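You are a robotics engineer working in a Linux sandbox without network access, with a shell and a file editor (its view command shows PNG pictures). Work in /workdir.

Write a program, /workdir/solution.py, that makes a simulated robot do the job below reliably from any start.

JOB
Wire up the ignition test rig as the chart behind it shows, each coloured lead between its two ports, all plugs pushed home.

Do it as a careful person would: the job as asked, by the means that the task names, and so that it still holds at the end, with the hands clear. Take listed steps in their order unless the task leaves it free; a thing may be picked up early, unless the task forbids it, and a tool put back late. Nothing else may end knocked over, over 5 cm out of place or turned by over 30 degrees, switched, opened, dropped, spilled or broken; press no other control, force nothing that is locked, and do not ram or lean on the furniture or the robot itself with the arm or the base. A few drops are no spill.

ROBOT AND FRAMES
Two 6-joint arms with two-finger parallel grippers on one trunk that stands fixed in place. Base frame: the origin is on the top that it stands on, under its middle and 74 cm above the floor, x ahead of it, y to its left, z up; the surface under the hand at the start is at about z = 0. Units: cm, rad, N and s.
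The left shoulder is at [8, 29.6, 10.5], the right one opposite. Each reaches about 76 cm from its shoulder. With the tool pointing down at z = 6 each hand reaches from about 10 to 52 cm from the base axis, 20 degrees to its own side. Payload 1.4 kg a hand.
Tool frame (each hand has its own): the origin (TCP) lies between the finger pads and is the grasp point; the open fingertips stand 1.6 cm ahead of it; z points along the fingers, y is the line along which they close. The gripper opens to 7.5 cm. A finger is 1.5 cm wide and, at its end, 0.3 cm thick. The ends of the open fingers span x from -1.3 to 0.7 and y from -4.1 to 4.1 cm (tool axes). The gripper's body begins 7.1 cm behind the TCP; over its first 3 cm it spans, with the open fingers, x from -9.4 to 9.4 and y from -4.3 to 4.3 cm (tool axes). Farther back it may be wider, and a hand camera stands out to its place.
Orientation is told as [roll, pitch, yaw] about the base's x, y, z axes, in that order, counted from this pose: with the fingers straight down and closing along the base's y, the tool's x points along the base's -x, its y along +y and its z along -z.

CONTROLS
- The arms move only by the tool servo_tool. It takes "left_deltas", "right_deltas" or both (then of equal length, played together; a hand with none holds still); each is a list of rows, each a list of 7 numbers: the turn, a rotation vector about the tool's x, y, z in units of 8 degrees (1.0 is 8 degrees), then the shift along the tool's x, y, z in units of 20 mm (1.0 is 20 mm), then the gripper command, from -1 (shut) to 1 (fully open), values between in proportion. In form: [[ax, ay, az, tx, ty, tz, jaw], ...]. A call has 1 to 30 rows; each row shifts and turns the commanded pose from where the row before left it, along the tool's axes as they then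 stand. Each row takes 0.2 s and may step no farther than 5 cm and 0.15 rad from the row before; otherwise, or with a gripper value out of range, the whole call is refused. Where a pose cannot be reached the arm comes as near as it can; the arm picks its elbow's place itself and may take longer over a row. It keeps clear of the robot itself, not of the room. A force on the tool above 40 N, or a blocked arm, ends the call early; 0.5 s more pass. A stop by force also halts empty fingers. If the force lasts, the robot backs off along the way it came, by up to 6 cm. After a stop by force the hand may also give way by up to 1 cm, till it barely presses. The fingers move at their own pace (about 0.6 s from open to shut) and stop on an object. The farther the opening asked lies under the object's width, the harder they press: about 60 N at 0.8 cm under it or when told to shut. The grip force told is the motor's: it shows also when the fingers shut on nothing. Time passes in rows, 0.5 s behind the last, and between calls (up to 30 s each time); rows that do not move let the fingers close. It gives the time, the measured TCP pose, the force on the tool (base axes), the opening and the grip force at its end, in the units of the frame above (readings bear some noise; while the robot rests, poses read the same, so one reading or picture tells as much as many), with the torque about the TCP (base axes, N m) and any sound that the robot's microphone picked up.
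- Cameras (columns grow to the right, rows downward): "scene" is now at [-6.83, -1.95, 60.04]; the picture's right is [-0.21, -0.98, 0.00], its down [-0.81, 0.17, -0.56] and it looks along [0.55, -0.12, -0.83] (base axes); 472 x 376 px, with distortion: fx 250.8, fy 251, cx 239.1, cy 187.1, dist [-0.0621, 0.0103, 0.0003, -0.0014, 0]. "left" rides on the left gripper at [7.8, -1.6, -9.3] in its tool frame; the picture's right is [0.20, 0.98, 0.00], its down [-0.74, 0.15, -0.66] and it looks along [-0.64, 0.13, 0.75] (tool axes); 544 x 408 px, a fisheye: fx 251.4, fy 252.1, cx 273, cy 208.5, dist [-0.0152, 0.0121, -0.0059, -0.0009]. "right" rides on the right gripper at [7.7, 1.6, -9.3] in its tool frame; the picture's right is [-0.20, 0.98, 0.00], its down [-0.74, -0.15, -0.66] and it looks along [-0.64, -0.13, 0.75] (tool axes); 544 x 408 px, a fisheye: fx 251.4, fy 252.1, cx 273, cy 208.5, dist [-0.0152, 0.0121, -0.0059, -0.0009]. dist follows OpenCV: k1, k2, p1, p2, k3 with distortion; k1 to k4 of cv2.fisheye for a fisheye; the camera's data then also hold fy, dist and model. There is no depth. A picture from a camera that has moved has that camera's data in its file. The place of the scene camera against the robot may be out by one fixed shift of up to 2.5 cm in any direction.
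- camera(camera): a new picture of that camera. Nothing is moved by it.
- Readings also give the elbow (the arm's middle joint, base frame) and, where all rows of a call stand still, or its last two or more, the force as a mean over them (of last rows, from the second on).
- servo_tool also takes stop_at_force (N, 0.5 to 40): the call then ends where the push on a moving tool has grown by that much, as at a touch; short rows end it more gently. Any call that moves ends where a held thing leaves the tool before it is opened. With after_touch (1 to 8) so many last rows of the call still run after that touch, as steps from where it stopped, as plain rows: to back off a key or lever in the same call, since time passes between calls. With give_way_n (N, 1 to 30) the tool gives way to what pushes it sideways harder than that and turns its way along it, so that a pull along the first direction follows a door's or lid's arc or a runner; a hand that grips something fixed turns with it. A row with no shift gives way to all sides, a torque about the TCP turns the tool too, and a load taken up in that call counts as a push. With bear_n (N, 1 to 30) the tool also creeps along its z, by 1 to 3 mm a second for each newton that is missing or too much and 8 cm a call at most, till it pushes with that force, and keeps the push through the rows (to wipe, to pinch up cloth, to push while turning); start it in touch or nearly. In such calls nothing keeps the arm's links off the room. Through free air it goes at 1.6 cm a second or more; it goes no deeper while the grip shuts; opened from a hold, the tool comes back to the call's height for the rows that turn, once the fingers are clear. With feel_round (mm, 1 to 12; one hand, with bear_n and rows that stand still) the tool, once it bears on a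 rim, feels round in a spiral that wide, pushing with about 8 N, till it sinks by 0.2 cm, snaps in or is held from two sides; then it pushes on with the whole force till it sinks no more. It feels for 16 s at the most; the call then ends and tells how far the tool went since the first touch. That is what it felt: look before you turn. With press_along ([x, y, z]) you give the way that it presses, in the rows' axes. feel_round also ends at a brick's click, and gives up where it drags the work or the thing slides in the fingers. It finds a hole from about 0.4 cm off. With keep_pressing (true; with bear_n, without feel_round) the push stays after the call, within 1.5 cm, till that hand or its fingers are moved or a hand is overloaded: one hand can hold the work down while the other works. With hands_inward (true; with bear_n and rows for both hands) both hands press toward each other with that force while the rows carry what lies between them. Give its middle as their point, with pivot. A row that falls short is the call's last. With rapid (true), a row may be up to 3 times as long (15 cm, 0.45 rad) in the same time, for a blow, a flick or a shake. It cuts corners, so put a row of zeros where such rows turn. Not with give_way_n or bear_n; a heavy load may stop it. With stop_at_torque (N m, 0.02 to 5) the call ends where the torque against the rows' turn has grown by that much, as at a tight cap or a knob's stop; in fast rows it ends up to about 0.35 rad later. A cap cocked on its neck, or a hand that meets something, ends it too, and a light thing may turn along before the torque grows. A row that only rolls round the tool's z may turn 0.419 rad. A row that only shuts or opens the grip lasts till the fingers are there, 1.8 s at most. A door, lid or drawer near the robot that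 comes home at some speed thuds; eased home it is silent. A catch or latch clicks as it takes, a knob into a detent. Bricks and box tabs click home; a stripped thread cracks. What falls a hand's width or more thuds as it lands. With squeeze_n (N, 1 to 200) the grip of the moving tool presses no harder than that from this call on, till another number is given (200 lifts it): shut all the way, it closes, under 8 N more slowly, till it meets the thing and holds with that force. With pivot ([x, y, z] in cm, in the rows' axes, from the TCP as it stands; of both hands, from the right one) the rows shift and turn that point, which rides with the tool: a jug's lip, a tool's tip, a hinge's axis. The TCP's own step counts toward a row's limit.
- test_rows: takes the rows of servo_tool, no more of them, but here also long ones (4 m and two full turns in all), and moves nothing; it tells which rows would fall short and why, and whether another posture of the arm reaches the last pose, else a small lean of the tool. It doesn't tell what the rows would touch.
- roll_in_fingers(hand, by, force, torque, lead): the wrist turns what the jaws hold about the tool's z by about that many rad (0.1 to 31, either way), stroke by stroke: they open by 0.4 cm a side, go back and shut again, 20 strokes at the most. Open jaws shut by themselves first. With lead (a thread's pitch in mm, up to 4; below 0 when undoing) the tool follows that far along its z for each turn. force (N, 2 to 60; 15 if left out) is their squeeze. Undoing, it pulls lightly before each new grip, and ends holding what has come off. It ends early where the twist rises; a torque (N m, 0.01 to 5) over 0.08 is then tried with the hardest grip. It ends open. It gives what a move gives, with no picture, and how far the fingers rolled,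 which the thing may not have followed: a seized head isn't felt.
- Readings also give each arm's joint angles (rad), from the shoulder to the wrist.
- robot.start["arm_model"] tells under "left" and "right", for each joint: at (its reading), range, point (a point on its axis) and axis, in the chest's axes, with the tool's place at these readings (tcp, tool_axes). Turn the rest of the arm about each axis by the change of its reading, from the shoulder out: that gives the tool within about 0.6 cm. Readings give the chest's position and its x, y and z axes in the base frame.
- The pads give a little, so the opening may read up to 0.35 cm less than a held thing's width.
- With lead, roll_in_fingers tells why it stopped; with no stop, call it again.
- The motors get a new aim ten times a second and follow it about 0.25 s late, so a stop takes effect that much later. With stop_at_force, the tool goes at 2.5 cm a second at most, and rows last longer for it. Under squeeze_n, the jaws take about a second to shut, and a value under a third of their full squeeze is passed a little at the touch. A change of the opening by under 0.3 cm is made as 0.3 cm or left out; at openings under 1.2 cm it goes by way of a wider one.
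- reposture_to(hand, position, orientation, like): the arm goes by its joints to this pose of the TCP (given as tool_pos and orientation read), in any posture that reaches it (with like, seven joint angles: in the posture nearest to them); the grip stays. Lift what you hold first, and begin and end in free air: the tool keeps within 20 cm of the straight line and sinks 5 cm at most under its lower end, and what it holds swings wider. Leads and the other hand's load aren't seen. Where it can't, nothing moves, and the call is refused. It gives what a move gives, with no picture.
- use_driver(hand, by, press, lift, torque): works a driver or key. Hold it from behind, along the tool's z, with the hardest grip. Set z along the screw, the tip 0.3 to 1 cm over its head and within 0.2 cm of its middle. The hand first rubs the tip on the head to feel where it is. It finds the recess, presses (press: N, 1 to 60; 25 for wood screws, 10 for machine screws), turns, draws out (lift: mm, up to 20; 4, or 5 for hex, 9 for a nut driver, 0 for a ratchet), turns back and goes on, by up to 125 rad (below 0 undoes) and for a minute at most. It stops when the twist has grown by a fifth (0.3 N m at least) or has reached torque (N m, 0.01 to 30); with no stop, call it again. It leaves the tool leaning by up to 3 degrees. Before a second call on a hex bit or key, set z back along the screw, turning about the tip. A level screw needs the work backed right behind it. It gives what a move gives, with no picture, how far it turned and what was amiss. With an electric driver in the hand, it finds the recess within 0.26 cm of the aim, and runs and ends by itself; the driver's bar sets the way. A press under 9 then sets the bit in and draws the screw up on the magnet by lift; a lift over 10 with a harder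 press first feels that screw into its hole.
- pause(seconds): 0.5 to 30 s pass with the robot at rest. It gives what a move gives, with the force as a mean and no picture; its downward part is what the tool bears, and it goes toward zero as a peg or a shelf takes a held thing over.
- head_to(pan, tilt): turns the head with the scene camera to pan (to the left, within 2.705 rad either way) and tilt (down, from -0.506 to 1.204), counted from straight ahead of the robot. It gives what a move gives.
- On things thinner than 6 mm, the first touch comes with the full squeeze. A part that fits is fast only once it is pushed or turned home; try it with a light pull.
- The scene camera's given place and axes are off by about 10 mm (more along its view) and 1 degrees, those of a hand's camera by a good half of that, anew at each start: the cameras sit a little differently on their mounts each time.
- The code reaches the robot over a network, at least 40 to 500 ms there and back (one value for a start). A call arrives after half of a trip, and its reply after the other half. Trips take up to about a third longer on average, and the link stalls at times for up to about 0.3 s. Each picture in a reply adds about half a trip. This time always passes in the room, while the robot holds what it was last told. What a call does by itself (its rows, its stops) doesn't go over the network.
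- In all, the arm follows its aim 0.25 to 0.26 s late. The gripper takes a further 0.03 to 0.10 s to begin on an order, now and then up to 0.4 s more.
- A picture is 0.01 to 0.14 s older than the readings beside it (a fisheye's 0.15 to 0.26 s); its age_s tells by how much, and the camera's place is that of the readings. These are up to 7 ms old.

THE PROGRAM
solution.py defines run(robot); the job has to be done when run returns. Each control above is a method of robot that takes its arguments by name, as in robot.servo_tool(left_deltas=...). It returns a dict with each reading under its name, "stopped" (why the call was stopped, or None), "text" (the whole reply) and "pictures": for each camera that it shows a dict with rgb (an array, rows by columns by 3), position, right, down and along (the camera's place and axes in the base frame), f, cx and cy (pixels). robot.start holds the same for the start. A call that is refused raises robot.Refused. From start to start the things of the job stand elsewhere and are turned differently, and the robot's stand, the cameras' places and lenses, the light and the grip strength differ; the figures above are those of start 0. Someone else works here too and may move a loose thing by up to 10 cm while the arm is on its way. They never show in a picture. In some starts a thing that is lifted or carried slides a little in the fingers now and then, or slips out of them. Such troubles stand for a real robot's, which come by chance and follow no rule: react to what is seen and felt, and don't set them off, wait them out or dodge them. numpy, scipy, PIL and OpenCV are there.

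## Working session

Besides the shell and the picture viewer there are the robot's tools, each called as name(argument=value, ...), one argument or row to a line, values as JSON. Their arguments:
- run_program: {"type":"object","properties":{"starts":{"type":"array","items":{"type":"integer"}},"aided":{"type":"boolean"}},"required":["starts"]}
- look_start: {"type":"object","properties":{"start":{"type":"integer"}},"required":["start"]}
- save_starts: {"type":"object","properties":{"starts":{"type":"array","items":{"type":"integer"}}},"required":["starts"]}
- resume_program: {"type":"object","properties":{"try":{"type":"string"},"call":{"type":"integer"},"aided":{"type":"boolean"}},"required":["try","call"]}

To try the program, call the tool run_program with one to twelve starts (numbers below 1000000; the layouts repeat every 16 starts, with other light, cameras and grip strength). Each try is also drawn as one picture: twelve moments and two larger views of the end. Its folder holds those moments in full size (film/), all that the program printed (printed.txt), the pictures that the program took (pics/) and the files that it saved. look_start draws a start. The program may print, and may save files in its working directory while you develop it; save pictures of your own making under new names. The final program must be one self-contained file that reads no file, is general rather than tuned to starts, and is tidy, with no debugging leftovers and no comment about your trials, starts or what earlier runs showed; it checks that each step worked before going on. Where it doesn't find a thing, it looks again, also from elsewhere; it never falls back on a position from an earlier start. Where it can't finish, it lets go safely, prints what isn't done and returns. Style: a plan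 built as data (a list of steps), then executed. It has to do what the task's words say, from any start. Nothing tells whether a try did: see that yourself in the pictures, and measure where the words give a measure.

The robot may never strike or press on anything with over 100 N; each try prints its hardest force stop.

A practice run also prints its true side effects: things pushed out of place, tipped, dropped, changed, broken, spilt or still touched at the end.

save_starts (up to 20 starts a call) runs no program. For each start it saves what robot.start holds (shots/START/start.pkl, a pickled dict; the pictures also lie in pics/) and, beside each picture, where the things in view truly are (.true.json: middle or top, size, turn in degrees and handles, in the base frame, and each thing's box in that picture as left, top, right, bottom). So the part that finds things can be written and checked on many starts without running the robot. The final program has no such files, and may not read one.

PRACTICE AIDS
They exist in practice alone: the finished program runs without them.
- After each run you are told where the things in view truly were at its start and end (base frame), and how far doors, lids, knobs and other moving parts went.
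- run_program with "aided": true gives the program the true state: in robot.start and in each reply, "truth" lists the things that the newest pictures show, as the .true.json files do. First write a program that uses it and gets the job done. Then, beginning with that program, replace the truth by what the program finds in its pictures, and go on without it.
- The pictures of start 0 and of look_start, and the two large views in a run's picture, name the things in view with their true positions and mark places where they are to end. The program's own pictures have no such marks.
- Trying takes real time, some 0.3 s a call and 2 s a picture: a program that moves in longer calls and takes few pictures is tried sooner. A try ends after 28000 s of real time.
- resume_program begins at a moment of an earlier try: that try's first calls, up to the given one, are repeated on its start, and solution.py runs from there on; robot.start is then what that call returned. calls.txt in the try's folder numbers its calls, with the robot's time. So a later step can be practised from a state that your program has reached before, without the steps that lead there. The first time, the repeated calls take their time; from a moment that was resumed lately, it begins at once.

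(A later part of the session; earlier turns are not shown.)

```bash
cd /workdir; md5sum solution.py /tmp/final_026.py; wc -l solution.py src/*; ls runs | tail -20; ls runs/026_start1013; cat runs/026_start1013/printed.txt
```

```text
c0627eca16a3880aa2e8e5c3fd3acfcc  solution.py
c0627eca16a3880aa2e8e5c3fd3acfcc  /tmp/final_026.py
  1393 solution.py
   175 src/a_head.py
   203 src/b_view.py
   306 src/c_plug.py
    84 src/d_bear.py
   213 src/e_hand.py
   449 src/f_job.py
  2823 total
025_start22
025_start24
025_start26
025_start28
025_start29
025_start30
025_start31
025_start46
026_start1008
026_start1009
026_start1010
026_start1011
026_start1012
026_start1013
026_start1014
026_start1015
026_start1017
026_start1021
026_start1022
026_start1023
calls.txt
film
film.png
pics
printed.txt
solution.py
yellow to KEY OUT: the arm was stopped
yellow to UNIT FEED: the plug has slipped
red to KEY BATT: the plug has to be taken anew
red to KEY BATT: the pin does not find the port
red to KEY BATT: the plug has slid in the fingers
red to KEY BATT: the plug has to be taken anew
red to KEY BATT: the fingers did not get the plug
red to KEY BATT: there is no room for the fingers
red to KEY BATT: another lead is caught on the plug
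red to KEY BATT: no plug is seen
red to KEY BATT: no plug is seen
red to KEY BATT: no plug is seen
red to KEY BATT: no plug is seen
red to KEY BATT: no plug is seen
Not connected: red to KEY BATT
```

View /workdir/runs/026_start1013/film.png

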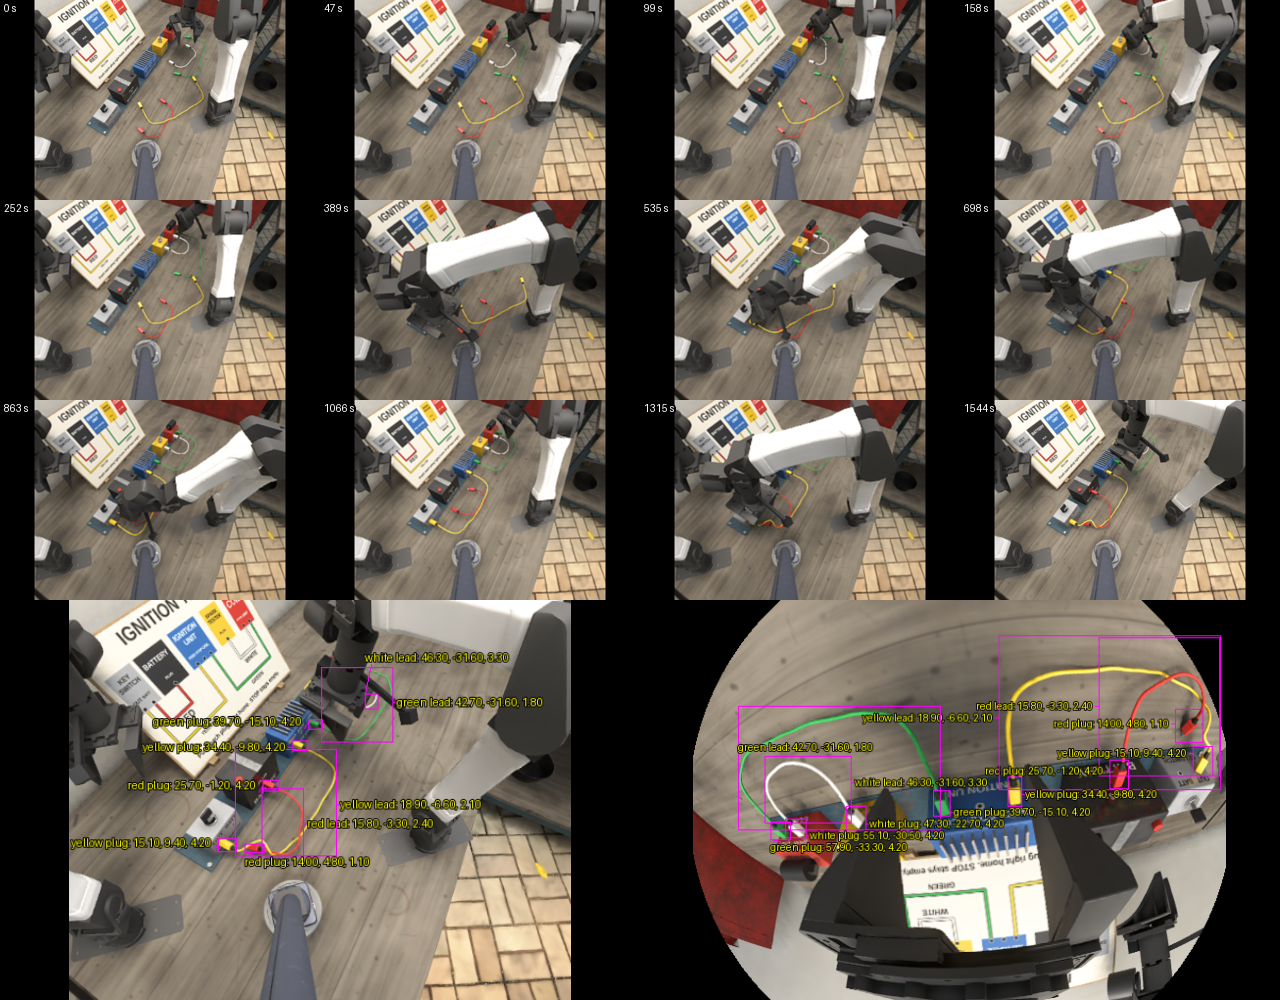

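```bash
cd /workdir; cat src/f_job.py
```

```text
# ---------------------------------------------------------------- the job

def grip(tilt, roll=0, yaw=0):
    """The hand's pose in the frame of a plug that it takes from the bench. A yaw turns it about
    the middle of the pads, which lies the farther ahead the less the fingers lean."""
    hand = stance(0, 0, 0, tilt, 0, roll)
    lower_finger = (NARROW / 2 + 0.2) * abs(hand[2, 1])
    hand = shifted(hand, (0, -0.45, 0.06 - BODY[2] + lower_finger) - place(hand, FINGERTIP))
    middle = (0.2 - tilt / 60) * AHEAD
    return pose(middle, np.radians(yaw) * UP) @ shifted(hand, -middle)


def tilt_of(held):
    """By how many degrees the fingers lean forward when a plug held in them is level."""
    return np.degrees(np.arctan2(held[2, 1], -held[2, 2]))


def between_pads(held):
    """A plug's pose in the tool frame once the pads have centred it and laid it parallel to them."""
    along = unit(held[:3, 1] * [1, 0, 1])
    return pose(held[:3, 3] * [1, 0, 1], turn_of(np.array([-AHEAD, along, np.cross(-AHEAD, along)]).T))


def at_port(port, gap, roll=0):
    """The pose of a plug in line with a port, with a gap between its body and the module."""
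    return pose(port_point(port) - (BODY[1] + gap) * AHEAD, np.radians(roll) * AHEAD)


def gap_of(plug):
    return -plug[1, 3] - BODY[1]


class Job:
    TRIES = 4
    SURVEY = [(9, -12, 13.5, 15), (22, -10, 13, 20, -20), (26, -7, 9, 40), (14, -7, 9, 40),
              (0, -7, 9, 40), (-4, -12, 14, 10), (-16, -7, 9, 40), (-20, -10, 14, 10, 20),
              (-27, -6, 9, 35)]
    LOOKOUTS = grid([-30, -15, 0, 12, 24], [-10, -22])
    GRIPS = sorted(grid([40, 25, 10, -5, -20], [0, -10, 10, -20, 20, -30, 30], [0, 20, -20]),
                   key=lambda each: 0.8 * (each[0] < 40) - each[0] / 20
                   + (each[1] / 14) ** 2 + abs(each[2]) / 14)
    STRADDLES = [(0, NARROW), (0.3, 2.0), (0, 3.5), (0.9, 2.0), (-0.6, 2.0)]
    ROLLS = (0, 10, -10, 20, 30, 40, 50)
    PROBES = 0.2 * np.array([(0, 0), (0, 0), (0, 1), (0, -1), (1, 0), (-1, 0)])
    WIGGLE = np.array([(0, -0.1), (0, -0.35), (0, 0.15), (0.4, -0.1), (-0.4, -0.1), (0, -0.1)])
    MOST_LOAD = 30  # N

    def __init__(self, robot):
        self.robot = robot
        self.hand = self.bearings = None
        self.held = None  # the pose of the plug in the fingers, in the tool frame
        self.overview = None  # the last picture of the bench before a port
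        self.doubted = []  # where a plug was seen, but was not there on a closer look
        self.used_spots = []  # where the plug for the present port has been laid down
        self.connected = set()

    def find_rig(self):
        """Find the rig with the scene camera, turning the head if need be."""
        start = self.robot.start
        rig = spot_rig(View(start["pictures"]["scene"]))
        for pan in (-0.3, 0.3, -0.8, 0.8):
            if rig is None:
                self.robot.head_to(pan=pan, tilt=0.9)
                rig = spot_rig(View(self.robot.camera(camera="scene")["pictures"]["scene"]))
        if rig is None:
            raise Trouble("the rig is not seen")
        mount = inverse(told_pose(start)) @ View(start["pictures"]["right"]).told
        self.bearings = Bearings(Kinematics(start), rig, mount)
        self.hand = Hand(self.robot, self.bearings, self.connected)

    def survey(self):
        """Look along the rig to learn where it, the hand and the fingers truly are."""
        bearings, views = self.bearings, []
        for spot in self.SURVEY:
            if not self.hand.travel(stance(*spot)):
                note("survey skip", spot)  #D
                continue
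            view = self.hand.picture()
            if not views:
                view.pose = match_colours(view)
            bearings.fix(view, *((1.8, 8) if len(views) < 3 else (1.0, 3)))
            seen = bearings.fix(view, 0.6, 3)
            note("survey", spot, len(seen))  #D
            if len(seen) >= (2 if views else 4):
                bearings.learn(view, seen)
                views.append(view)
        if len(views) < 4:
            raise Trouble("the ports are not seen")
        bearings.mount = find_mount(views, bearings.mount)
        note("values", bearings.values[:2], np.degrees(bearings.values[2:9]), bearings.values[9:12], np.degrees(bearings.values[12:]))  #D
        for view in views:
            bearings.expect(view)
            bearings.fix(view)
        for module in MODULES:
            front = np.array([module.middle, -15, 5])
            nearest = min(views, key=lambda each: np.linalg.norm(each.pose[:3, 3] - front))
            bearings.marks += label_marks(nearest, module)
        note("marks", len(bearings.marks))  #D

    def wire(self, inner, outer):
        """Connect a pair of leads. The inner one comes first unless the outer hinders it, as the
        outer, once connected, hangs over the bench where the inner one's plugs lie."""
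        order = [inner, outer]
        if self.connected.isdisjoint(CHART[inner] + CHART[outer]):
            with suppress(Trouble):
                view = self.look_from(np.mean([PORTS[port] for port in CHART[outer]]), -21)
                if view and hinders(view, outer, inner):
                    order.reverse()
        note("ORDER", *order)  #D
        for colour in order:
            for port in CHART[inner] if colour == inner else self.shorter_way_first(outer):
                self.connect(colour, port)

    def shorter_way_first(self, colour):
        """A lead's ports in the order that drags it about least."""
        ports = sorted(CHART[colour], key=PORTS.get)
        if self.connected.isdisjoint(ports):
            with suppress(Trouble):
                plugs = sorted(self.search(colour, 2, ports), key=lambda plug: plug[0, 3])
                if apart(plugs[-1], at_port(ports[1], 0)) < apart(plugs[0], at_port(ports[0], 0)):
                    ports.reverse()
        return ports

    def connect(self, colour, port):
        """See to it that a plug of a colour is home in a port: it was heard to snap in and is seen
        close to the module, or it is seen hard against it."""
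        self.hand.snapped = port in self.connected
        self.connected.discard(port)
        for tries_left in range(self.TRIES, -1, -1):
            try:
                self.let_go(colour, port)
                gap = self.inspect(colour, port)
                note("INSPECT", colour, port, gap)  #D
                if gap is not None and gap < (0.2 if self.hand.snapped else 0.02):
                    self.connected.add(port)
                    break
                if tries_left and gap is None:
                    self.pick(colour, self.find(colour, port))
                    self.press(self.enter(colour, port), (11, 14, 17, 20, 23, 26, 29))
                elif tries_left:
                    self.press(self.take_at_port(port, gap), (8, 14, 19, 23, 26, 29, 32, 32))
                    if not self.hand.snapped:
                        self.pull_out("the plug does not go home")
            except Trouble as trouble:
                note("TROUBLE", trouble)  #D
                print(f"{colour} to {port}: {trouble}")
        self.doubted, self.used_spots = [], []

    def inspect(self, colour, port):
        """The gap between a module and the plug in one of its ports, or None if there is no plug."""
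        self.hand.asked_opening = WIDE
        x = PORTS[port]
        places = [(x, -6, 11, 10), (x - 2, -7, 11, 20, -20), (x - 7, -8, 11, 20, -30),
                  (x - 3, -7, 9, 35)]
        if not any(self.hand.travel(stance(*each)) for each in places):
            self.hand.come_free()
            raise Trouble("the port is out of reach")
        view = self.overview = self.hand.look()
        if find_mark(view, ring_mark(port), 0.3) is not None:
            return None
        plug = find_plugged(view, colour, at_port(port, 0.3))
        if plug is not None: note_plug(colour, plug, self)  #D
        return None if plug is None else gap_of(plug)

    def look_from(self, x, y):
        """A picture from above a place on the bench, or None if the arm cannot get there."""
        self.hand.asked_opening = WIDE
        if any(self.hand.travel(stance(x, y, *each)) for each in ((12, 5), (11, 20), (11, 20, -30))):
            return self.hand.look()
        return None

    def search(self, colour, count, ports):
        """The poses of a count of loose plugs, looked for from more and more places near ports."""
        seen, middle = [], np.mean([PORTS[port] for port in ports])
        for x, y in sorted(self.LOOKOUTS, key=lambda each: np.hypot(each[0] - middle, each[1] + 5)):
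            if view := self.look_from(x, y):
                seen = distinct(seen + spot_plugs(view, colour))
            else:  #D
                note("lookout skip", x, y)  #D
            doubts = [2 * (not each.sure) + any(apart(each.pose, gone) < 1.5 for gone in self.doubted)
                      for each in seen]
            if doubts.count(0) >= count:
                break
        if not seen:
            raise Trouble("no plug is seen")
        return [seen[index].pose for index in np.argsort(doubts, kind="stable")[:count]]

    def find(self, colour, port):
        """The pose of the loose plug that lies on the port's side of its lead."""
        other, = set(CHART[colour]) - {port}
        ports = [port] if other in self.connected else [port, other]
        return max(self.search(colour, len(ports), ports),
                   key=lambda plug: plug[0, 3] * (PORTS[port] - PORTS[other]))

    def pick(self, colour, plug):
        """Take a plug from the bench, at the tilt for plugging it in if the arm can, and draw it
        back from under any lead that hangs over its pin."""
        hand = self.hand
        hand.set_opening(NARROW)
        for angles in self.GRIPS:
            grasp = grip(*angles)
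            if hand.travel(*approach(plug @ grasp, 4.5 * UP)):
                break
        else:
            self.drag_clear(plug, "the plug is out of reach")
        note("PICK", colour, plug[:2, 3], np.degrees(turn_of(plug)[2]), "grip", angles.astype(int))  #D
        plug = self.straddle(colour, plug, grasp)
        self.close_on(plug, sink=(hand.asked_opening / 2 - BODY[0]) * abs(grasp[2, 1]))
        for drawn in (pose((0, -3, 1.2)), pose((0, -2, 2), (-0.45, 0, 0))):
            if hand.slide(plug @ drawn @ inverse(self.held)):
                note("DRAWN", drawn[1, 3])  #D
                break

    def straddle(self, colour, plug, grasp):
        """Set the fingers down on both sides of a plug, but above a lead that lies along it, and
        give its pose. If a finger lands on something, try another place or opening."""
        hand = self.hand
        for along, opening in self.STRADDLES:
            plug = self.confirm(colour, plug)
            note_plug(colour, plug, self)  #D
            goal = plug @ shifted(grasp, along * AHEAD)
            if not hand.reaches(goal):
                break
            hand.asked_opening = opening
            hand.settle(shifted(goal, 1.6 * UP), 0.15)
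            height = hand.touch_down(goal[2, 3])
            if height < 1:
                if flanked(hand.view, plug, colour):
                    note("FLANKED", height)  #D
                    hand.settle(shifted(goal, max(height + 0.2, 0.65) * UP), 0.1)
                return plug
            note("BLOCKED", along, opening)  #D
            hand.steer(shifted(hand.where(), 3.2 * UP))
        self.drag_clear(plug, "there is no room for the fingers")

    def drag_clear(self, plug, reason):
        """Drag a plug toward the open bench with the shut fingers on its top, and give this try up."""
        hand = self.hand
        hand.set_opening(SHUT)
        top = np.array([plug[0, 3], min(plug[1, 3], PLATE_EDGE - BODY[0]), 2 * BODY[2]])
        pull = 4 * unit((np.clip(top[0], -25, 27), -9, top[2]) - top)
        for tilt, yaw in grid([42, 10, -20], [0, 30, -30]):
            goal = stance(0, 0, 0, tilt, yaw)
            goal = shifted(goal, top - place(goal, FINGERTIP))
            if hand.travel(*approach(goal, 2 * UP), shifted(goal, pull)):
                note("DRAG", top, pull, tilt, yaw)  #D
                hand.look()
                hand.settle(shifted(goal, 1.2 * UP), 0.15)
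                hand.touch_down(goal[2, 3])
                hand.steer(shifted(hand.where(), -0.6 * UP))
                hand.steer(shifted(hand.where(), pull), 0.4)
                hand.rise()
                break
        raise Trouble(reason)

    def confirm(self, colour, plug):
        """The exact pose of a plug that the hand hovers over, if it still lies there. One that is
        missed here, found again and missed again is hidden by a lead, and is taken on trust."""
        for rise in (0, 3):
            if rise:
                self.hand.steer(shifted(self.hand.where(), rise * UP))
            for each in spot_plugs(self.hand.look(), colour, [plug]):
                if each.sure and alike(each.pose, plug, 2):
                    return each.pose
        if any(alike(plug, each, 1) for each in self.doubted):
            return plug
        self.doubted.append(plug)
        raise Trouble("the plug is gone")

    def close_on(self, plug, sink=0.0):
        """Shut the fingers on a plug; rolled fingers sink meanwhile, to stay down on the bench."""
        self.held = between_pads(inverse(self.hand.where()) @ shifted(plug, sink * UP))
        self.hand.set_opening(SHUT, -sink * UP)
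        note("closed", self.hand.opening)  #D
        if not self.holds_plug():
            raise Trouble("the fingers did not get the plug")

    def holds_plug(self):
        return self.hand.asked_opening == SHUT and abs(self.hand.opening - 2 * BODY[0] + 0.1) < 0.25

    def watch(self, colour, least=1.0):
        """Look how the plug sits in the fingers now, and give its pose. It has not slid if its
        rear end, which shows best, has shifted by fewer than least pixels."""
        view = self.hand.look()
        hand = self.hand.where()
        plug = find_held(view, colour, hand @ between_pads(self.held))
        if plug is None or not self.holds_plug():
            raise Trouble("the plug has slipped")
        if carries(view, plug, NEIGHBOUR[colour]):
            self.pull_out("another lead is caught on the plug")
        now, before = (view.pixels(place(each, -BODY[1] * AHEAD)) for each in (plug, hand @ self.held))
        note("   moved", np.linalg.norm(now - before), tilt_of(inverse(hand) @ plug) - tilt_of(self.held))  #D
        if np.linalg.norm(now - before) >= least:
            self.held = inverse(hand) @ plug
        note_plug(colour, hand @ self.held, self)  #D
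        return hand @ self.held

    def well_held(self):
        """Whether the fingers hold the plug firmly and will stay off the module when it is home."""
        _, along, height = place(inverse(self.held), FINGERTIP)
        note("   held", tilt_of(self.held), along, height)  #D
        return 34 < tilt_of(self.held) < 56 and -1.1 < along < 0.25 and height < 0.15

    def carry(self, colour, port):
        """Bring the plug near its port, rolled as far as the arm needs, and give its pose at home.
        It is looked at beside the port, where the ring is not behind it."""
        for _ in range(3):
            tilt = tilt_of(self.held)
            if not 34 < tilt < 56:
                break
            for roll in self.ROLLS:
                home = at_port(port, 0, roll)
                way = approach(home @ inverse(self.held), -3 * AHEAD)
                if self.hand.travel(shifted(way[0], (1.8, -1, 0.6)), *way):
                    break
            else:
                raise Trouble("the port is out of reach")
            note("CARRY", roll)  #D
            self.watch(colour, 0)
            if abs(tilt_of(self.held) - tilt) < 4:
                return home
        raise Trouble("the plug has to be taken anew")

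    def enter(self, colour, port):
        """Bring the pin into a port as far as it goes easily, and give the plug's pose at home."""
        hand = self.hand
        home = self.carry(colour, port)
        hand.snapped = False
        for across, up in self.PROBES:
            def before(gap):
                return shifted(home, (across, -gap, up)) @ inverse(self.held)

            note("probe", across, up)  #D
            hand.steer(before(PIN_LENGTH + 1.2))
            for margin, tolerance in ((0.7, 0.08), (0.4, 0.05)):
                if not self.well_held():
                    raise Trouble("the plug has slid in the fingers")
                hand.settle(before(PIN_LENGTH + margin), tolerance, (1, 0, 1))
                self.watch(colour)
            hand.settle(before(PIN_LENGTH + 0.2), 0.05, (1, 0, 1))
            for depth in (0.2, 0.6):
                hand.steer(before(PIN_LENGTH - depth))
                e = difference(hand.where(), before(PIN_LENGTH - depth)); note("      in", depth, e[:3], np.degrees(e[3:]))  #D
            for force in (4, 8):
                hand.push(before(0), force, self.WIGGLE * force / 8)
            if hand.snapped or gap_of(self.watch(colour)) < PIN_LENGTH - 0.35:
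                return home
            hand.push(before(0), 0, [(0, 0)])
        self.pull_out("the pin does not find the port")

    def take_at_port(self, port, gap):
        """Take hold of a plug that is not yet home, with the wrist low for a harder push."""
        hand = self.hand
        hand.asked_opening = NARROW
        for tilt, roll in grid([52, 46, 40], self.ROLLS):
            plug = at_port(port, gap, roll)
            if hand.travel(*approach(plug @ grip(tilt), 3 * plug[:3, 2])):
                break
        else:
            raise Trouble("the port is out of reach")
        note("REGRIP", tilt, roll)  #D
        hand.look()
        hand.settle(plug @ grip(tilt), 0.1)
        hand.snapped = False
        self.close_on(plug)
        return at_port(port, 0, roll)

    def press(self, home, forces):
        """Push the plug in harder and harder, wiggling it, till it snaps, and then seat it."""
        hand, goal = self.hand, home @ inverse(self.held)
        with suppress(Trouble):
            for force in forces:
                hand.push(goal, force, self.WIGGLE)
                if hand.load > self.MOST_LOAD:
                    break
                if hand.snapped:
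                    hand.push(goal, min(force + 3, 23), self.WIGGLE / 2)
                    break
        hand.push(goal, 0, [(0, 0)])

    def pull_out(self, reason):
        """Draw the plug back from its port, and give this try up."""
        self.hand.steer(shifted(self.hand.where(), -4 * AHEAD), 0.3)
        raise Trouble(reason)

    def let_go(self, colour, port):
        """Leave what the fingers hold in its port or on the bench, and lift the hand off it."""
        hand = self.hand
        if self.holds_plug():
            plug = hand.where() @ self.held
            if gap_of(plug) > PIN_LENGTH - 0.3 or apart(plug, at_port(port, 0)) > 2:
                self.lay_down(colour, port)
        if hand.asked_opening == SHUT:
            hand.set_opening(NARROW)
        with suppress(Trouble):
            hand.rise()

    def lay_down(self, colour, port):
        """Lay the plug on a free spot near its port, pointing at the rig, where it is easy to take."""
        hand, tilt = self.hand, np.clip(tilt_of(self.held), -5, 40)
        spots = grid(PORTS[port] + np.arange(-12, 13), [-7, -8.5, -10, -12], 0)
        costs = (np.linalg.norm(spots - (PORTS[port], -7.5, 0), axis=1)
                 + 150 * clutter(self.overview, set(CHART) - {colour}, spots)
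                 + 6 * sum(np.linalg.norm(spots - each, axis=1) < 2.5 for each in self.used_spots))
        lowest = np.vstack([FINGERTIP, place(self.held, grid(0, [-BODY[1], BODY[1]], -BODY[2]))])
        for x, y, _ in spots[np.argsort(costs)]:
            goal = stance(x, y, 0, tilt)
            goal = shifted(goal, -place(goal, lowest)[:, 2].min() * UP)
            if hand.travel(*approach(goal, 2 * UP), pose((x - 1, y + 1, BODY[2])) @ grip(40)):
                note("LAY", x, y, tilt)  #D
                self.used_spots.append((x, y, 0))
                hand.look()
                hand.settle(shifted(goal, 1.2 * UP), 0.3)
                break
        else:
            hand.come_free()
            goal = shifted(hand.where(), -place(hand.where(), lowest)[:, 2].min() * UP)
            hand.steer(shifted(goal, 2 * UP))
        hand.touch_down(goal[2, 3])

    def withdraw(self):
        """Open the hand and take it well away from the leads."""
        if self.hand is not None:
            self.hand.set_opening(NARROW)
            self.hand.come_free()
            self.hand.asked_opening = WIDE
            self.hand.travel(stance(0, -12, 13, 10))


def make_plan():
    """The steps, each a method of Job with its arguments. The leads come round three times, to
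    check them, and to make up for what another lead was in the way of."""
    wiring = [(Job.wire, inner, outer) for inner, outer in PAIRS]
    return [(Job.find_rig,), (Job.survey,), *wiring * 3, (Job.withdraw,)]


def run(robot):
    job = Job(robot)
    try:
        for step, *arguments in make_plan():
            step(job, *arguments)
    except (Trouble, robot.Refused) as trouble:
        print("Gave up:", trouble)
        with suppress(Trouble, robot.Refused):
            job.withdraw()
    missing = [f"{colour} to {port}" for colour, ports in CHART.items() for port in ports
               if port not in job.connected]
    print("Not connected: " + ", ".join(missing) if missing else "All leads are connected.")
```

```bash
cd /workdir; cat src/c_plug.py; cat dev/rp.py | head -120
```

```text
def edge_near(image, pixels, normals, reach):
    """How far along each normal the image falls most steeply, and how steeply. In an image with
    colours any change counts."""
    lines = pixels[:, None] + np.arange(-reach - 1, reach + 1.1, 0.5)[:, None] * normals[:, None]
    profiles = np.array([sample(plane, lines, np.nan) for plane in cv2.split(image)])
    falls = np.nan_to_num(profiles[..., :-4] - profiles[..., 4:])
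    falls = falls[0] if len(falls) == 1 else np.linalg.norm(falls, axis=0)
    return 0.5 * peak(falls) - reach, np.maximum(falls.max(1), 0)


def fit_edges(shapes, spread, reaches=(3, 2, 2)):
    """The small change that lays outlines on their edges. Each shape is an image and a function of
    the change that gives the outline's pixels, pixels just outside of them and weights."""
    change = np.zeros(len(spread))
    for reach in reaches:
        edges = []
        for image, shape in shapes:
            pixels, outside, weights = shape(change)
            normals = unit(outside - pixels)
            offsets, falls = edge_near(image, pixels, normals, reach)
            usual = np.quantile(falls[weights > 0], 0.6) + 1e-6
            trust = np.sqrt(weights / weights.max()) * np.minimum(falls / usual, 1)
            edges.append((pixels + offsets[:, None] * normals, normals * trust[:, None]))

        def errors(values):
            gaps = np.concatenate([np.sum((shape(values)[0] - found) * normals, 1) / 0.6
                                   for (_, shape), (found, normals) in zip(shapes, edges)])
            return np.r_[np.sign(gaps) * np.sqrt(np.log1p(gaps ** 2)), values / spread]

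        change = optimize.least_squares(errors, change, x_scale=spread, max_nfev=10).x
    return change


def plug_layer(view, colour):
    """An image that is high on things of a lead's colour, and a mask of them."""
    if colour != "white":
        return view.layer(colour), view.layer(colour) > 0.2 * view.layer("bright") + 0.03
    white = view.layer("white")
    small = cv2.resize(white, None, fx=1 / 8, fy=1 / 8, interpolation=cv2.INTER_AREA)
    small = ndimage.median_filter(np.where(small < 0.5, 1, small), 9)
    bench = cv2.resize(small, white.shape[::-1]) + 0.05
    least = np.maximum(1.2 * bench, 0.62 * view.layer("bright"))
    return np.maximum(white / bench - 0.8, 0), white > least


def top_outline(count):
    """The edges of a plug's top face, in the form of an outline seen from above."""
    points, normals, weights = outline(BODY, BODY_ROUNDING, np.array([[0, 0, 100.0]]), count)
    return points + BODY_ROUNDING * (0.7 * UP - 0.3 * normals), normals, weights


def plug_outline(view, plug):
    return outline(BODY, BODY_ROUNDING, place(inverse(plug), [view.pose[:3, 3]]), 8)


def sleeve_outline():
    """The upper half of the circle where the black sleeve meets the plug's body."""
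    angles = np.linspace(0, np.pi, 10)
    normals = np.stack([np.cos(angles), 0 * angles, np.sin(angles)], -1)[None]
    return SLEEVE_RADIUS * normals - BODY[1] * AHEAD, normals, np.ones((1, len(angles)))


def refine_plug(view, plug, spread, *parts):
    """A plug's pose with outlines laid on the edges of images; each part is an image followed by
    an outline. The spread of the pose is given in its own axes."""
    def shape(points, normals, weights):
        points, normals, weights = (each[weights > 0] for each in (points, normals, weights))

        def seen(change):
            moved = plug @ pose(change[:3], change[3:])
            return (*view.pixels(place(moved, [points, points + 0.1 * normals])), weights)
        return seen

    change = fit_edges([(image, shape(*lines)) for image, *lines in parts], np.array(spread))
    return plug @ pose(change[:3], change[3:])


def plug_likeness(view, mask, plugs, margin):
    """For many poses of a plug, how well a blurred mask fills its top and ends at its outline."""
    cameras = inverse(plugs) @ view.pose
    points, normals, weights = top_outline(4)
    inside = looked_up(view, mask, cameras, points - (margin - 0.15) * normals) @ weights[0]
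    points, normals, weights = outline(BODY, BODY_ROUNDING, cameras[:, :3, 3], 4)
    return inside - np.sum(weights * looked_up(view, mask, cameras, points + margin * normals), 1)


def lying(values):
    """The poses of plugs on the bench, from rows of x, y and the turn from pointing at the rig."""
    full = np.zeros((len(values), 6))
    full[:, [0, 1, 5]], full[:, 2] = values, BODY[2]
    return poses(full)


def tail_likeness(view, image, plug):
    """How much the plug's rear end looks like one: the black sleeve, then the lead."""
    def values(layer, *axes):
        return sample(layer, view.pixels(place(plug, grid(*axes))))

    bright = view.layer("bright")
    bench = np.median(values(bright, [-1.2, 1.2], [-1.7, -2.3], -0.6)) + 0.02
    dark = 1 - values(bright, [-0.15, 0.15], [-1.7, -2.0], 0.1).mean() / bench
    floor = np.median(values(image, [-1.5, 1.5], [-2, 0, 2], -0.6))
    body = values(image, 0, [-0.6, 0, 0.6], 0.6).mean() - floor
    lead = values(image, np.linspace(-0.5, 0.5, 6), [-2.7, -3.1, -3.6, -4.2], 0).reshape(6, 4).max(0)
    lead = np.sort(lead)[-2:].mean() - floor
    room = place(plug, -2.7 * AHEAD)[1] < PLATE_EDGE
    return max(dark, -0.5) + room * np.clip(1.7 * lead / max(body, 0.05), 0, 1)


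Sighting = namedtuple("Sighting", "pose sure pixel_size")


def alike(plug, other, within):
    """Whether two poses of plugs are within a distance and point the same way."""
    return apart(plug, other) < within and plug[:3, 1] @ other[:3, 1] > 0.9


def spot_plugs(view, colour, known=()):
    """The plugs of a colour that lie on the bench before the rig. Less has to show of one where
    its pose is known."""
    image, mask = plug_layer(view, colour)
    x, y = np.arange(-55, 55, 0.25), np.arange(-40, -0.9, 0.25)
    points = grid(x, y, BODY[2]).reshape(len(x), len(y), 3)
    distances = np.linalg.norm(points - view.pose[:3, 3], axis=2)
    pixel_sizes = distances / view.focal[0]
    depth = cv2.distanceTransform(mask.astype(np.uint8), cv2.DIST_L2, 5)
    in_view = view.shows(points, 8) & (view.pose[2, 3] > 0.3 * distances)
    thickness = sample(depth, view.pixels(points)) * pixel_sizes * in_view
    blobs, count = ndimage.label(thickness > 0.33 + 0.2 * pixel_sizes)
    thickest = ndimage.maximum(thickness, blobs, np.arange(count + 1))
    thickness = cv2.GaussianBlur(thickness, (0, 0), 1.5) * (blobs > 0) * (thickest[blobs] < 1.5)
    mask = cv2.GaussianBlur(mask.astype(np.float32), (0, 0), 0.7)
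    found = []
    for _ in range(16):
        cell = np.unravel_index(thickness.argmax(), thickness.shape)
        if thickness[cell] <= 0:
            break
        thickness[np.linalg.norm(points - points[cell], axis=2) < 2.2] = 0

        def score(values, margin=0.15 + 0.7 * pixel_sizes[cell]):
            return plug_likeness(view, mask, lying(values), margin)

        around = np.array([-0.8, -0.4, 0, 0.4, 0.8])
        trials = grid(points[cell][0] + around, points[cell][1] + around, np.arange(12) * np.pi / 12)
        scores = score(trials)
        if scores.max() < 0.45:
            continue
        best, likeness = climb(score, trials[scores.argmax()], [0.25, 0.25, 0.15], 5, 64)
        plug = lying(best[None])[0]
        parts = [(image, *plug_outline(view, plug))] + [(image, *top_outline(8))] * (colour == "white")
        plug = refine_plug(view, plug, [1, 1, 0.001, 0.001, 0.001, 0.3], *parts)
        ways = [plug, plug @ pose(turn=(0, 0, np.pi))]
        credits = np.array([any(alike(way, each, 1) for each in known) for way in ways])
        tails = credits + [tail_likeness(view, image, way) for way in ways]
        plug, likeness = ways[tails.argmax()], likeness + 0.2 * credits.any()
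        note("   cand", colour, plug[:2, 3], np.degrees(turn_of(plug)[2]), likeness, tails)  #D
        sure = (likeness > 0.7 and tails.max() > 0.9 and np.ptp(tails) > 0.4
                and pixel_sizes[cell] < 0.125)
        if (sure or likeness > 0.82 and np.ptp(tails) > 0.2) and in_the_open(view, plug):
            found.append(Sighting(plug, sure, pixel_sizes[cell]))
    return found


def in_the_open(view, plug):
    """Whether a plug lies well within a picture, off the plate and not in line with a port."""
    beside_ports = [port_point(port) - 1.6 * AHEAD - view.pose[:3, 3] for port in PORTS]
    misses = np.linalg.norm(np.cross(beside_ports, unit(plug[:3, 3] - view.pose[:3, 3])), axis=1)
    return (view.shows(place(plug, grid([-0.6, 0.6], [-3, 2], 0))).all()
            and plug[1, 3] < PLATE_EDGE and misses.min() > 0.8)


def distinct(sightings):
    """Of the sightings of each plug, the best."""
    kept = []
    for sighting in sorted(sightings, key=lambda each: (not each.sure, each.pixel_size)):
        if all(apart(sighting.pose, other.pose) > (1.3 if sighting.sure else 2.5) for other in kept):
            kept.append(sighting)
    return kept


def covered(view, colour, points):
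    """Whether a lead is seen at each of some points."""
    return sample(plug_layer(view, colour)[1].astype(np.float32), view.pixels(points)) > 0.5


def clutter(view, colours, spots):
    """For spots on the bench, how much of the room that a plug needs is taken by some leads."""
    room = grid(np.arange(-2, 2.1, 0.2), np.arange(-3, 2.1, 0.2), 0.4) + spots[:, None]
    taken = sum(covered(view, colour, room) for colour in colours)
    return np.mean(taken + 0.1 * ~view.shows(room), 1)


def pieces_at(mask, other):
    """How many pieces of a mask, longer than a plug, touch another mask. A cell is a millimetre."""
    labels = ndimage.label(mask)[0]
    touching = labels[ndimage.binary_dilation(other, iterations=3)]
    return sum(label in touching and np.hypot(*labels[box].shape) > 40
               for label, box in enumerate(ndimage.find_objects(labels), 1))


def hinders(view, outer, inner):
    """Whether a lead lies on another, which then shows in more pieces, or else before its ports."""
    left, right = sorted(PORTS[port] for port in CHART[inner])
    x, y = np.arange(left - 20, right + 25, 0.1), np.arange(-30, -3, 0.1)
    points = grid(x, y, 0.4).reshape(len(x), len(y), 3)
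    around, within = (covered(view, colour, points) for colour in (outer, inner))
    cuts = pieces_at(within, around) - pieces_at(around, within)
    before = around[(x > left - 1) & (x < right + 1)][:, y > -10]
    note("   hinders", outer, inner, cuts, before.sum())  #D
    return cuts > 0 if cuts else before.sum() > 100


def flanked(view, plug, colour):
    """Whether another lead runs along a side of a plug of a colour that lies on the bench."""
    across = np.linspace(0.65, 1.25, 7)
    strips = place(plug, grid(np.r_[-across, across], np.linspace(-1.2, 1, 12), -0.4))
    taken = sum(covered(view, other, strips) for other in set(CHART) - {colour})
    return taken.reshape(2, len(across), -1).any(1).mean(1).max() > 0.8


def carries(view, plug, colour):
    """Whether a lead of a colour hangs across the plug in the fingers. More has to show of the
    white one, since the rings, the labels and the chart are white too."""
    beside = grid(np.arange(0.7, 1.8, 0.1), 0.5, np.arange(-0.6, 1.7, 0.1))
    shares = [covered(view, colour, place(plug, beside * (side, 1, 1))).mean() for side in (-1, 1)]
    return min(shares) > (0.12 if colour == "white" else 0.01)


def match_plug(view, colour, guess, play):
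    """The rough pose of a plug within play of guess (along, up, pitch and roll), or None."""
    layer = view.layer(colour)
    inside = place(guess, grid([-0.4, 0, 0.4], [-1.2, -0.6, 0, 0.6], [0, 0.5]))
    level = np.quantile(sample(layer, view.pixels(inside)), 0.85)
    least = 0.3 if colour == "white" else 0.1
    mask = np.clip(5 * (cv2.GaussianBlur(layer, (0, 0), 0.7) / max(level, 0.1) - least), 0, 1)
    sleeve = grid([-0.12, 0.12], [-1.4, -1.7], 0.15)

    def moved(values):
        full = np.zeros((len(values), 6))
        full[:, 1:5] = values
        return guess @ poses(full)

    def score(values):
        plugs = moved(values)
        dark = 1 - looked_up(view, mask, inverse(plugs) @ view.pose, sleeve).mean(1)
        return (plug_likeness(view, mask, plugs, 0.17) + 0.5 * dark
                - 0.01 * np.sum(np.square(values / play), 1))

    best, likeness = climb(score, np.zeros(4), play, 8, 200)
    note("   match", colour, "level", level, "coarse", best[:2], np.degrees(best[2:]), "like", likeness)  #D
    return moved(best[None])[0] if likeness > 0.7 else None


def find_held(view, colour, guess):
    """The pose of the plug between the fingers, or None. One finger hides its left side."""
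    plug = match_plug(view, colour, guess, [0.03, 0.2, 0.08, 0.002])
    if plug is None:
        return None
    points, normals, weights = plug_outline(view, plug)
    top = normals[..., 2] > 0.3
    return refine_plug(view, plug, [0.03, 0.12, 0.2, 0.05, 0.005, 0.002],
                       (view.rgb, points, normals, weights * top),
                       (view.layer(colour), points, normals, weights * ~top * (normals[..., 0] > -0.5)),
                       (-view.layer("bright"), *sleeve_outline()))


def find_plugged(view, colour, guess):
    """The pose of the plug in a port, however far it is in, or None."""
    plug = match_plug(view, colour, guess, [0.4, 0.03, 0.02, 0.4])
    if plug is None:
        return None
    return refine_plug(view, plug, [0.05, 0.3, 0.03, 0.02, 0.1, 0.02],
                       (view.layer(colour), *plug_outline(view, plug)))


def find_mount(views, mount):
    """The camera's pose against the fingers, from pictures in which they are wide open."""
    points, normals = [], []
    for corners, side in zip(FINGER_OUTLINES, (-1, 1)):
        for start, end, count in zip(corners, corners[1:], (10, 3, 2, 6, 8)):
            points += list(np.linspace(start, end, 2 * count + 1)[1::2])
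            normals += [side * unit(np.cross(end - start, mount[:3, 3] - start))] * count
    points, normals, view = np.array(points), np.array(normals), views[0]
    dark = np.mean([-np.log(each.layer("bright") + 0.15) for each in views], 0)
    blurred = cv2.GaussianBlur(dark, (0, 0), 1)

    def score(shifts):
        cameras = poses(np.c_[shifts, 0 * shifts]) @ mount
        inside, outside = (looked_up(view, blurred, cameras, points + offset * normals)
                           for offset in (-0.2, 0.2))
        return np.clip(inside - outside, -0.2, 0.5).mean(1)

    trials = grid(*[np.arange(-2.25, 2.3, 0.25)] * 3)
    shift, contrast = climb(score, trials[score(trials).argmax()], [0.15] * 3, 6, 100)
    if contrast < 0.25:
        raise Trouble("the fingers are not seen")
    rough = shifted(mount, shift)

    def shape(change):
        camera = nudged(rough, change)
        return *view.pixels(np.array([points, points + 0.1 * normals]), camera), np.ones(len(points))

    change = fit_edges([(dark, shape)], np.repeat([0.5, 0.008], 3), (4, 2, 2))
    note("mount", shift, contrast, change[:3], np.degrees(change[3:]))  #D
    return nudged(rough, change)
import sys,pickle,importlib
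import sol
from sol import *
from sheet import sheet
np.set_printoptions(suppress=True,linewidth=200,precision=2)
class Replay:
    def __init__(s,run):
        s.L,s.X,b=pickle.load(open(f'/workdir/runs/{run}/log.pkl','rb'))
        s.B=Bearings(Kinematics(s.L[0][2]),np.eye(4),b['told_mount']); s.B.values=b['values']; s.B.mount=b['mount']; s.B.marks=[Mark(*m) for m in b['marks']]
        s.notes=open(f'/workdir/runs/{run}/notes.txt').read().split('\n')
    def view(s,i):
        v=View(s.L[i][2]['pictures']['right']); s.B.expect(v); v.seen=s.B.fix(v); return v
    def hand(s,v): return v.pose@inverse(s.B.mount)
def show(v): return (np.clip(v.rgb/2,0,1)**.8*255).astype(np.uint8)
def crop(v,point,half=45,z=4,plugs=(),im=None):
    c=np.round(v.pixels(np.array(point,float))).astype(int); im=show(v) if im is None else im
    if im.ndim==2: im=np.repeat((np.clip(im,0,1)*255).astype(np.uint8)[...,None],3,2)
    im=cv2.getRectSubPix(im,(2*half+1,2*half+1),tuple(map(float,c))); im=cv2.resize(im,None,fx=z,fy=z,interpolation=cv2.INTER_CUBIC)
    for p,col in zip(plugs,[(255,0,255),(0,255,255),(0,255,0)]):
        pts,n,w=outline(BODY,BODY_ROUNDING,place(inverse(p),[v.pose[:3,3]]),5); pts=np.vstack([pts[0][w[0]>0],[[0,2.7,0],[0,-1.3,0],[0,-2.3,0]]])
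        for q in v.pixels(place(p,pts)): cv2.circle(im,tuple(np.round((q-c+half+.5)*z-.5).astype(int)),1,col,-1)
    return im[::-1,::-1]
if __name__=='__main__':
    R=Replay(sys.argv[1]); ids=[int(x) for x in sys.argv[2].split(',')]
    ims=[]
    for i in ids:
        v=R.view(i); im=show(v).copy()
        for p,q in v.seen: cv2.circle(im,tuple(np.round(q).astype(int)),3,(255,0,255),1)
        ims.append(im[::-1,::-1])
    sheet(ims,min(3,len(ims)),'s.png',ids)
```

```bash
cd /workdir; ls runs/026_start1013/pics | grep png | tr '\n' ' ' | sed 's/_right.png//g'; echo; cat src/a_head.py
```

```text
000_left.png 000 000_scene.png 003 007 011 014 018 021 025 028 032 036 039 043 048 059 063 070 078 091 095 098 1008 1011 1014 1020 1023 1026 1029 1032 1035 1038 103 1041 1045 1048 1051 1054 1057 1060 1063 1066 1070 1073 1079 1082 1085 1088 1091 1094 1097 1100 1103 1106 1112 1115 1118 1121 1124 1127 1130 1133 1136 1140 1146 1149 114 1152 1155 1158 1161 1164 1167 1170 1173 1179 117 1182 1185 1188 1191 1194 1197 1200 1203 1206 1209 122 135 147 151 154 157 160 164 168 182 186 188 197 209 212 215 220 231 236 240 247 261 264 267 270 274 277 283 286 289 292 296 299 305 309 325 355 364 368 371 374 377 383 387 404 407 410 419 430 433 436 439 442 445 454 465 468 478 481 485 495 499 501 510 525 529 532 544 559 569 572 576 585 595 600 603 609 614 616 623 627 629 638 645 647 655 662 665 671 675 681 693 705 714 717 721 724 730 733 736 739 742 745 749 758 763 769 773 780 789 792 795 798 804 807 810 813 817 820 824 826 836 839 849 860 863 867 871 880 883 886 889 895 906 909 912 915 918 921 924 927 934 945 948 952 959 968 971 974 981 990 998 
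"""Wire up the ignition test rig with the right arm.

Lengths are in cm, angles in rad unless a name says degrees. A pose is a 4 x 4 matrix. Things are
placed in the rig frame: its origin is on the bench under the STOP port, x runs to the right along
the fronts of the modules, y into them and z up. A plug's frame has its origin in the middle of the
body and y along the pin.
"""
from collections import namedtuple
from contextlib import suppress

import cv2
import numpy as np
from scipy import ndimage, optimize
from scipy.spatial.transform import Rotation

# The chart: each lead with its two ports. STOP stays empty.
CHART = {
    "red": ("KEY BATT", "BATTERY PLUS"),
    "yellow": ("KEY OUT", "UNIT FEED"),
    "green": ("UNIT COIL", "COIL UNIT"),
    "white": ("COIL SPARK", "TESTER PLUG"),
}
PAIRS = [("white", "green"), ("red", "yellow")]  # an inner lead, and the one that runs around it
NEIGHBOUR = dict(PAIRS + [pair[::-1] for pair in PAIRS])

# The build of the rig, of a plug and of the fingers.
PORTS = {"KEY OUT": -31.0, "KEY BATT": -27.0, "BATTERY PLUS": -16.0, "UNIT FEED": -3.8,
         "UNIT STOP": 0.0, "UNIT COIL": 3.8, "TESTER PLUG": 14.5, "COIL SPARK": 25.5,
         "COIL UNIT": 29.5}
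PORT_HEIGHT = 4.22
LABEL_HEIGHT = 1.7
Module = namedtuple("Module", "colour middle width top highest")
MODULES = [Module("grey", -29.0, 8.2, 7.0, 11.0), Module("black", -16.0, 11.0, 9.2, 10.2),
           Module("blue", 0.0, 11.8, 7.0, 8.2), Module("yellow", 14.5, 7.4, 7.0, 10.5),
           Module("red", 27.5, 8.2, 7.0, 11.0)]
MODULE_DEPTH = 7.0
PLATE = 0.6  # the thickness of the plate under the modules
PLATE_EDGE = -1.0
BODY = np.array([0.6, 1.3, 0.6])  # half sizes
BODY_ROUNDING = 0.15
PIN_LENGTH = 1.4
SLEEVE_RADIUS = 0.37
FINGERTIP = np.array([0.5, 0, 1.6])  # the corner nearest to the camera, in the tool frame
FINGER_OUTLINES = np.array([  # wide open, as the hand's camera sees them
    [[-2.83, 3.75, -1.58], [-0.65, 3.71, 1.49], [0.5, 3.75, 1.6], [0.73, 3.93, 1.36],
     [0.84, 4.37, -1.45], [1.15, 5.51, -4.75]],
    [[-2.73, -3.74, -1.15], [-0.55, -3.74, 1.58], [0.5, -3.75, 1.6], [0.75, -3.86, 1.37],
     [1.16, -3.97, -1.78], [1.72, -4.75, -5.38]]])
WIDE, NARROW, SHUT = 7.5, 2.5, 0.0  # openings

RIGHT, AHEAD, UP = np.eye(3)


class Trouble(Exception):
    """A step did not work."""


# ---------------------------------------------------------------- geometry

def pose(position=(0, 0, 0), turn=(0, 0, 0)):
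    """The pose at a position, turned by a rotation vector."""
    result = np.eye(4)
    result[:3, :3] = cv2.Rodrigues(np.array(turn, float))[0]
    result[:3, 3] = position
    return result


def inverse(frame):
    return np.linalg.inv(frame)


def place(frame, points):
    return np.asarray(points, float) @ frame[:3, :3].T + frame[:3, 3]


def turn_of(matrix):
    return Rotation.from_matrix(matrix[:3, :3]).as_rotvec()


def nudged(frame, change):
    """A pose shifted and turned about its own origin, along the axes that it is given in."""
    result = pose(frame[:3, 3] + change[:3], change[3:6])
    result[:3, :3] = result[:3, :3] @ frame[:3, :3]
    return result


def shifted(frame, shift):
    return pose(shift) @ frame


def difference(frame, other):
    """The change that nudges the other pose onto the first."""
    return np.r_[frame[:3, 3] - other[:3, 3], turn_of(frame[:3, :3] @ other[:3, :3].T)]


def apart(frame, other):
    return np.linalg.norm(frame[:3, 3] - other[:3, 3])


def stance(x, y, z, tilt, yaw=0, roll=0):
    """A pose of the hand with its camera behind it. From straight down the fingers are tilted
    forward, rolled about y and turned to the left, by degrees."""
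    turn = Rotation.from_euler("xyz", [tilt, roll, yaw], degrees=True).as_matrix()
    return pose((x, y, z), turn_of(turn @ -np.array([AHEAD, RIGHT, UP]).T))


def unit(vectors):
    return vectors / (np.linalg.norm(vectors, axis=-1, keepdims=True) + 1e-12)


def grid(*axes):
    """All combinations of the values of the axes, one to a row."""
    return np.stack(np.meshgrid(*map(np.atleast_1d, axes), indexing="ij"), -1).reshape(-1, len(axes))


def climb(score, start, spread, rounds=12, count=300):
    """The values near start that score best, by the cross-entropy method, and their score."""
    random = np.random.default_rng(0)
    mean, covariance = np.array(start, float), np.diag(np.square(spread))
    for _ in range(rounds):
        trials = random.multivariate_normal(mean, covariance, count)
        best = trials[np.argsort(-score(trials))[:count // 8]]
        mean, covariance = best.mean(0), 0.75 * np.cov(best.T) + 0.25 * covariance
    return mean, float(score(mean[None])[0])


class Kinematics:
    """The right arm as its readings tell it, in the base frame."""

    JOINTS = [0, 1, 3, 4, 5, 6]
    STIFFNESS = np.array([200, 200, 200, 15.5, 13.5, 16])  # N m / rad
    MOST_GIVE = 0.32  # a joint that gives way by much more counts as blocked
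    LEAST_BEND = 0.55  # of the elbow, which has to follow small moves near full stretch

    def __init__(self, start):
        model, chest = start["arm_model"]["right"], np.array(start["chest position"])
        self.at, self.range, points, axes = (
            np.array(model[key], float)[self.JOINTS] for key in ("at", "range", "point", "axis"))
        self.range[2, 0] = self.LEAST_BEND
        self.points, self.axes = points + chest, unit(axes)
        self.tool = pose(model["tcp"] + chest, turn_of(np.array(model["tool_axes"]).T))

    def forward(self, angles):
        """The tool's pose and its Jacobian."""
        frame, points, axes = np.eye(4), [], []
        for point, axis, angle in zip(self.points, self.axes, angles - self.at):
            points.append(place(frame, point))
            axes.append(frame[:3, :3] @ axis)
            step = pose(turn=axis * angle)
            step[:3, 3] = point - step[:3, :3] @ point
            frame = frame @ step
        tool = frame @ self.tool
        return tool, np.hstack([np.cross(axes, tool[:3, 3] - points), axes]).T

    def solve(self, goal):
        """The joint angles for a pose, and how far they are from the nearest end of a range."""
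        angles, weight = self.at.copy(), np.repeat([1.0, 20.0], 3)
        for _ in range(40):
            tool, jacobian = self.forward(angles)
            error, jacobian = weight * difference(goal, tool), weight[:, None] * jacobian
            if np.linalg.norm(error) < 0.01:
                return angles, min(np.min(angles - self.range[:, 0]),
                                   np.min(self.range[:, 1] - angles))
            step = np.linalg.solve(jacobian.T @ jacobian + 0.5 * np.eye(6), jacobian.T @ error)
            angles += step * min(1, 0.5 / np.abs(step).max())
        return angles, -1.0

    def pushing(self, goal, force):
        """The pose to command so that the soft joints, given way, press with a force at goal."""
        angles = self.solve(goal)[0]
        tool, jacobian = self.forward(angles)
        give = jacobian[:3].T @ force / 100 / self.STIFFNESS
        give /= max(1, np.abs(give).max() / self.MOST_GIVE)
        return nudged(goal, difference(self.forward(angles + give)[0], tool))
```

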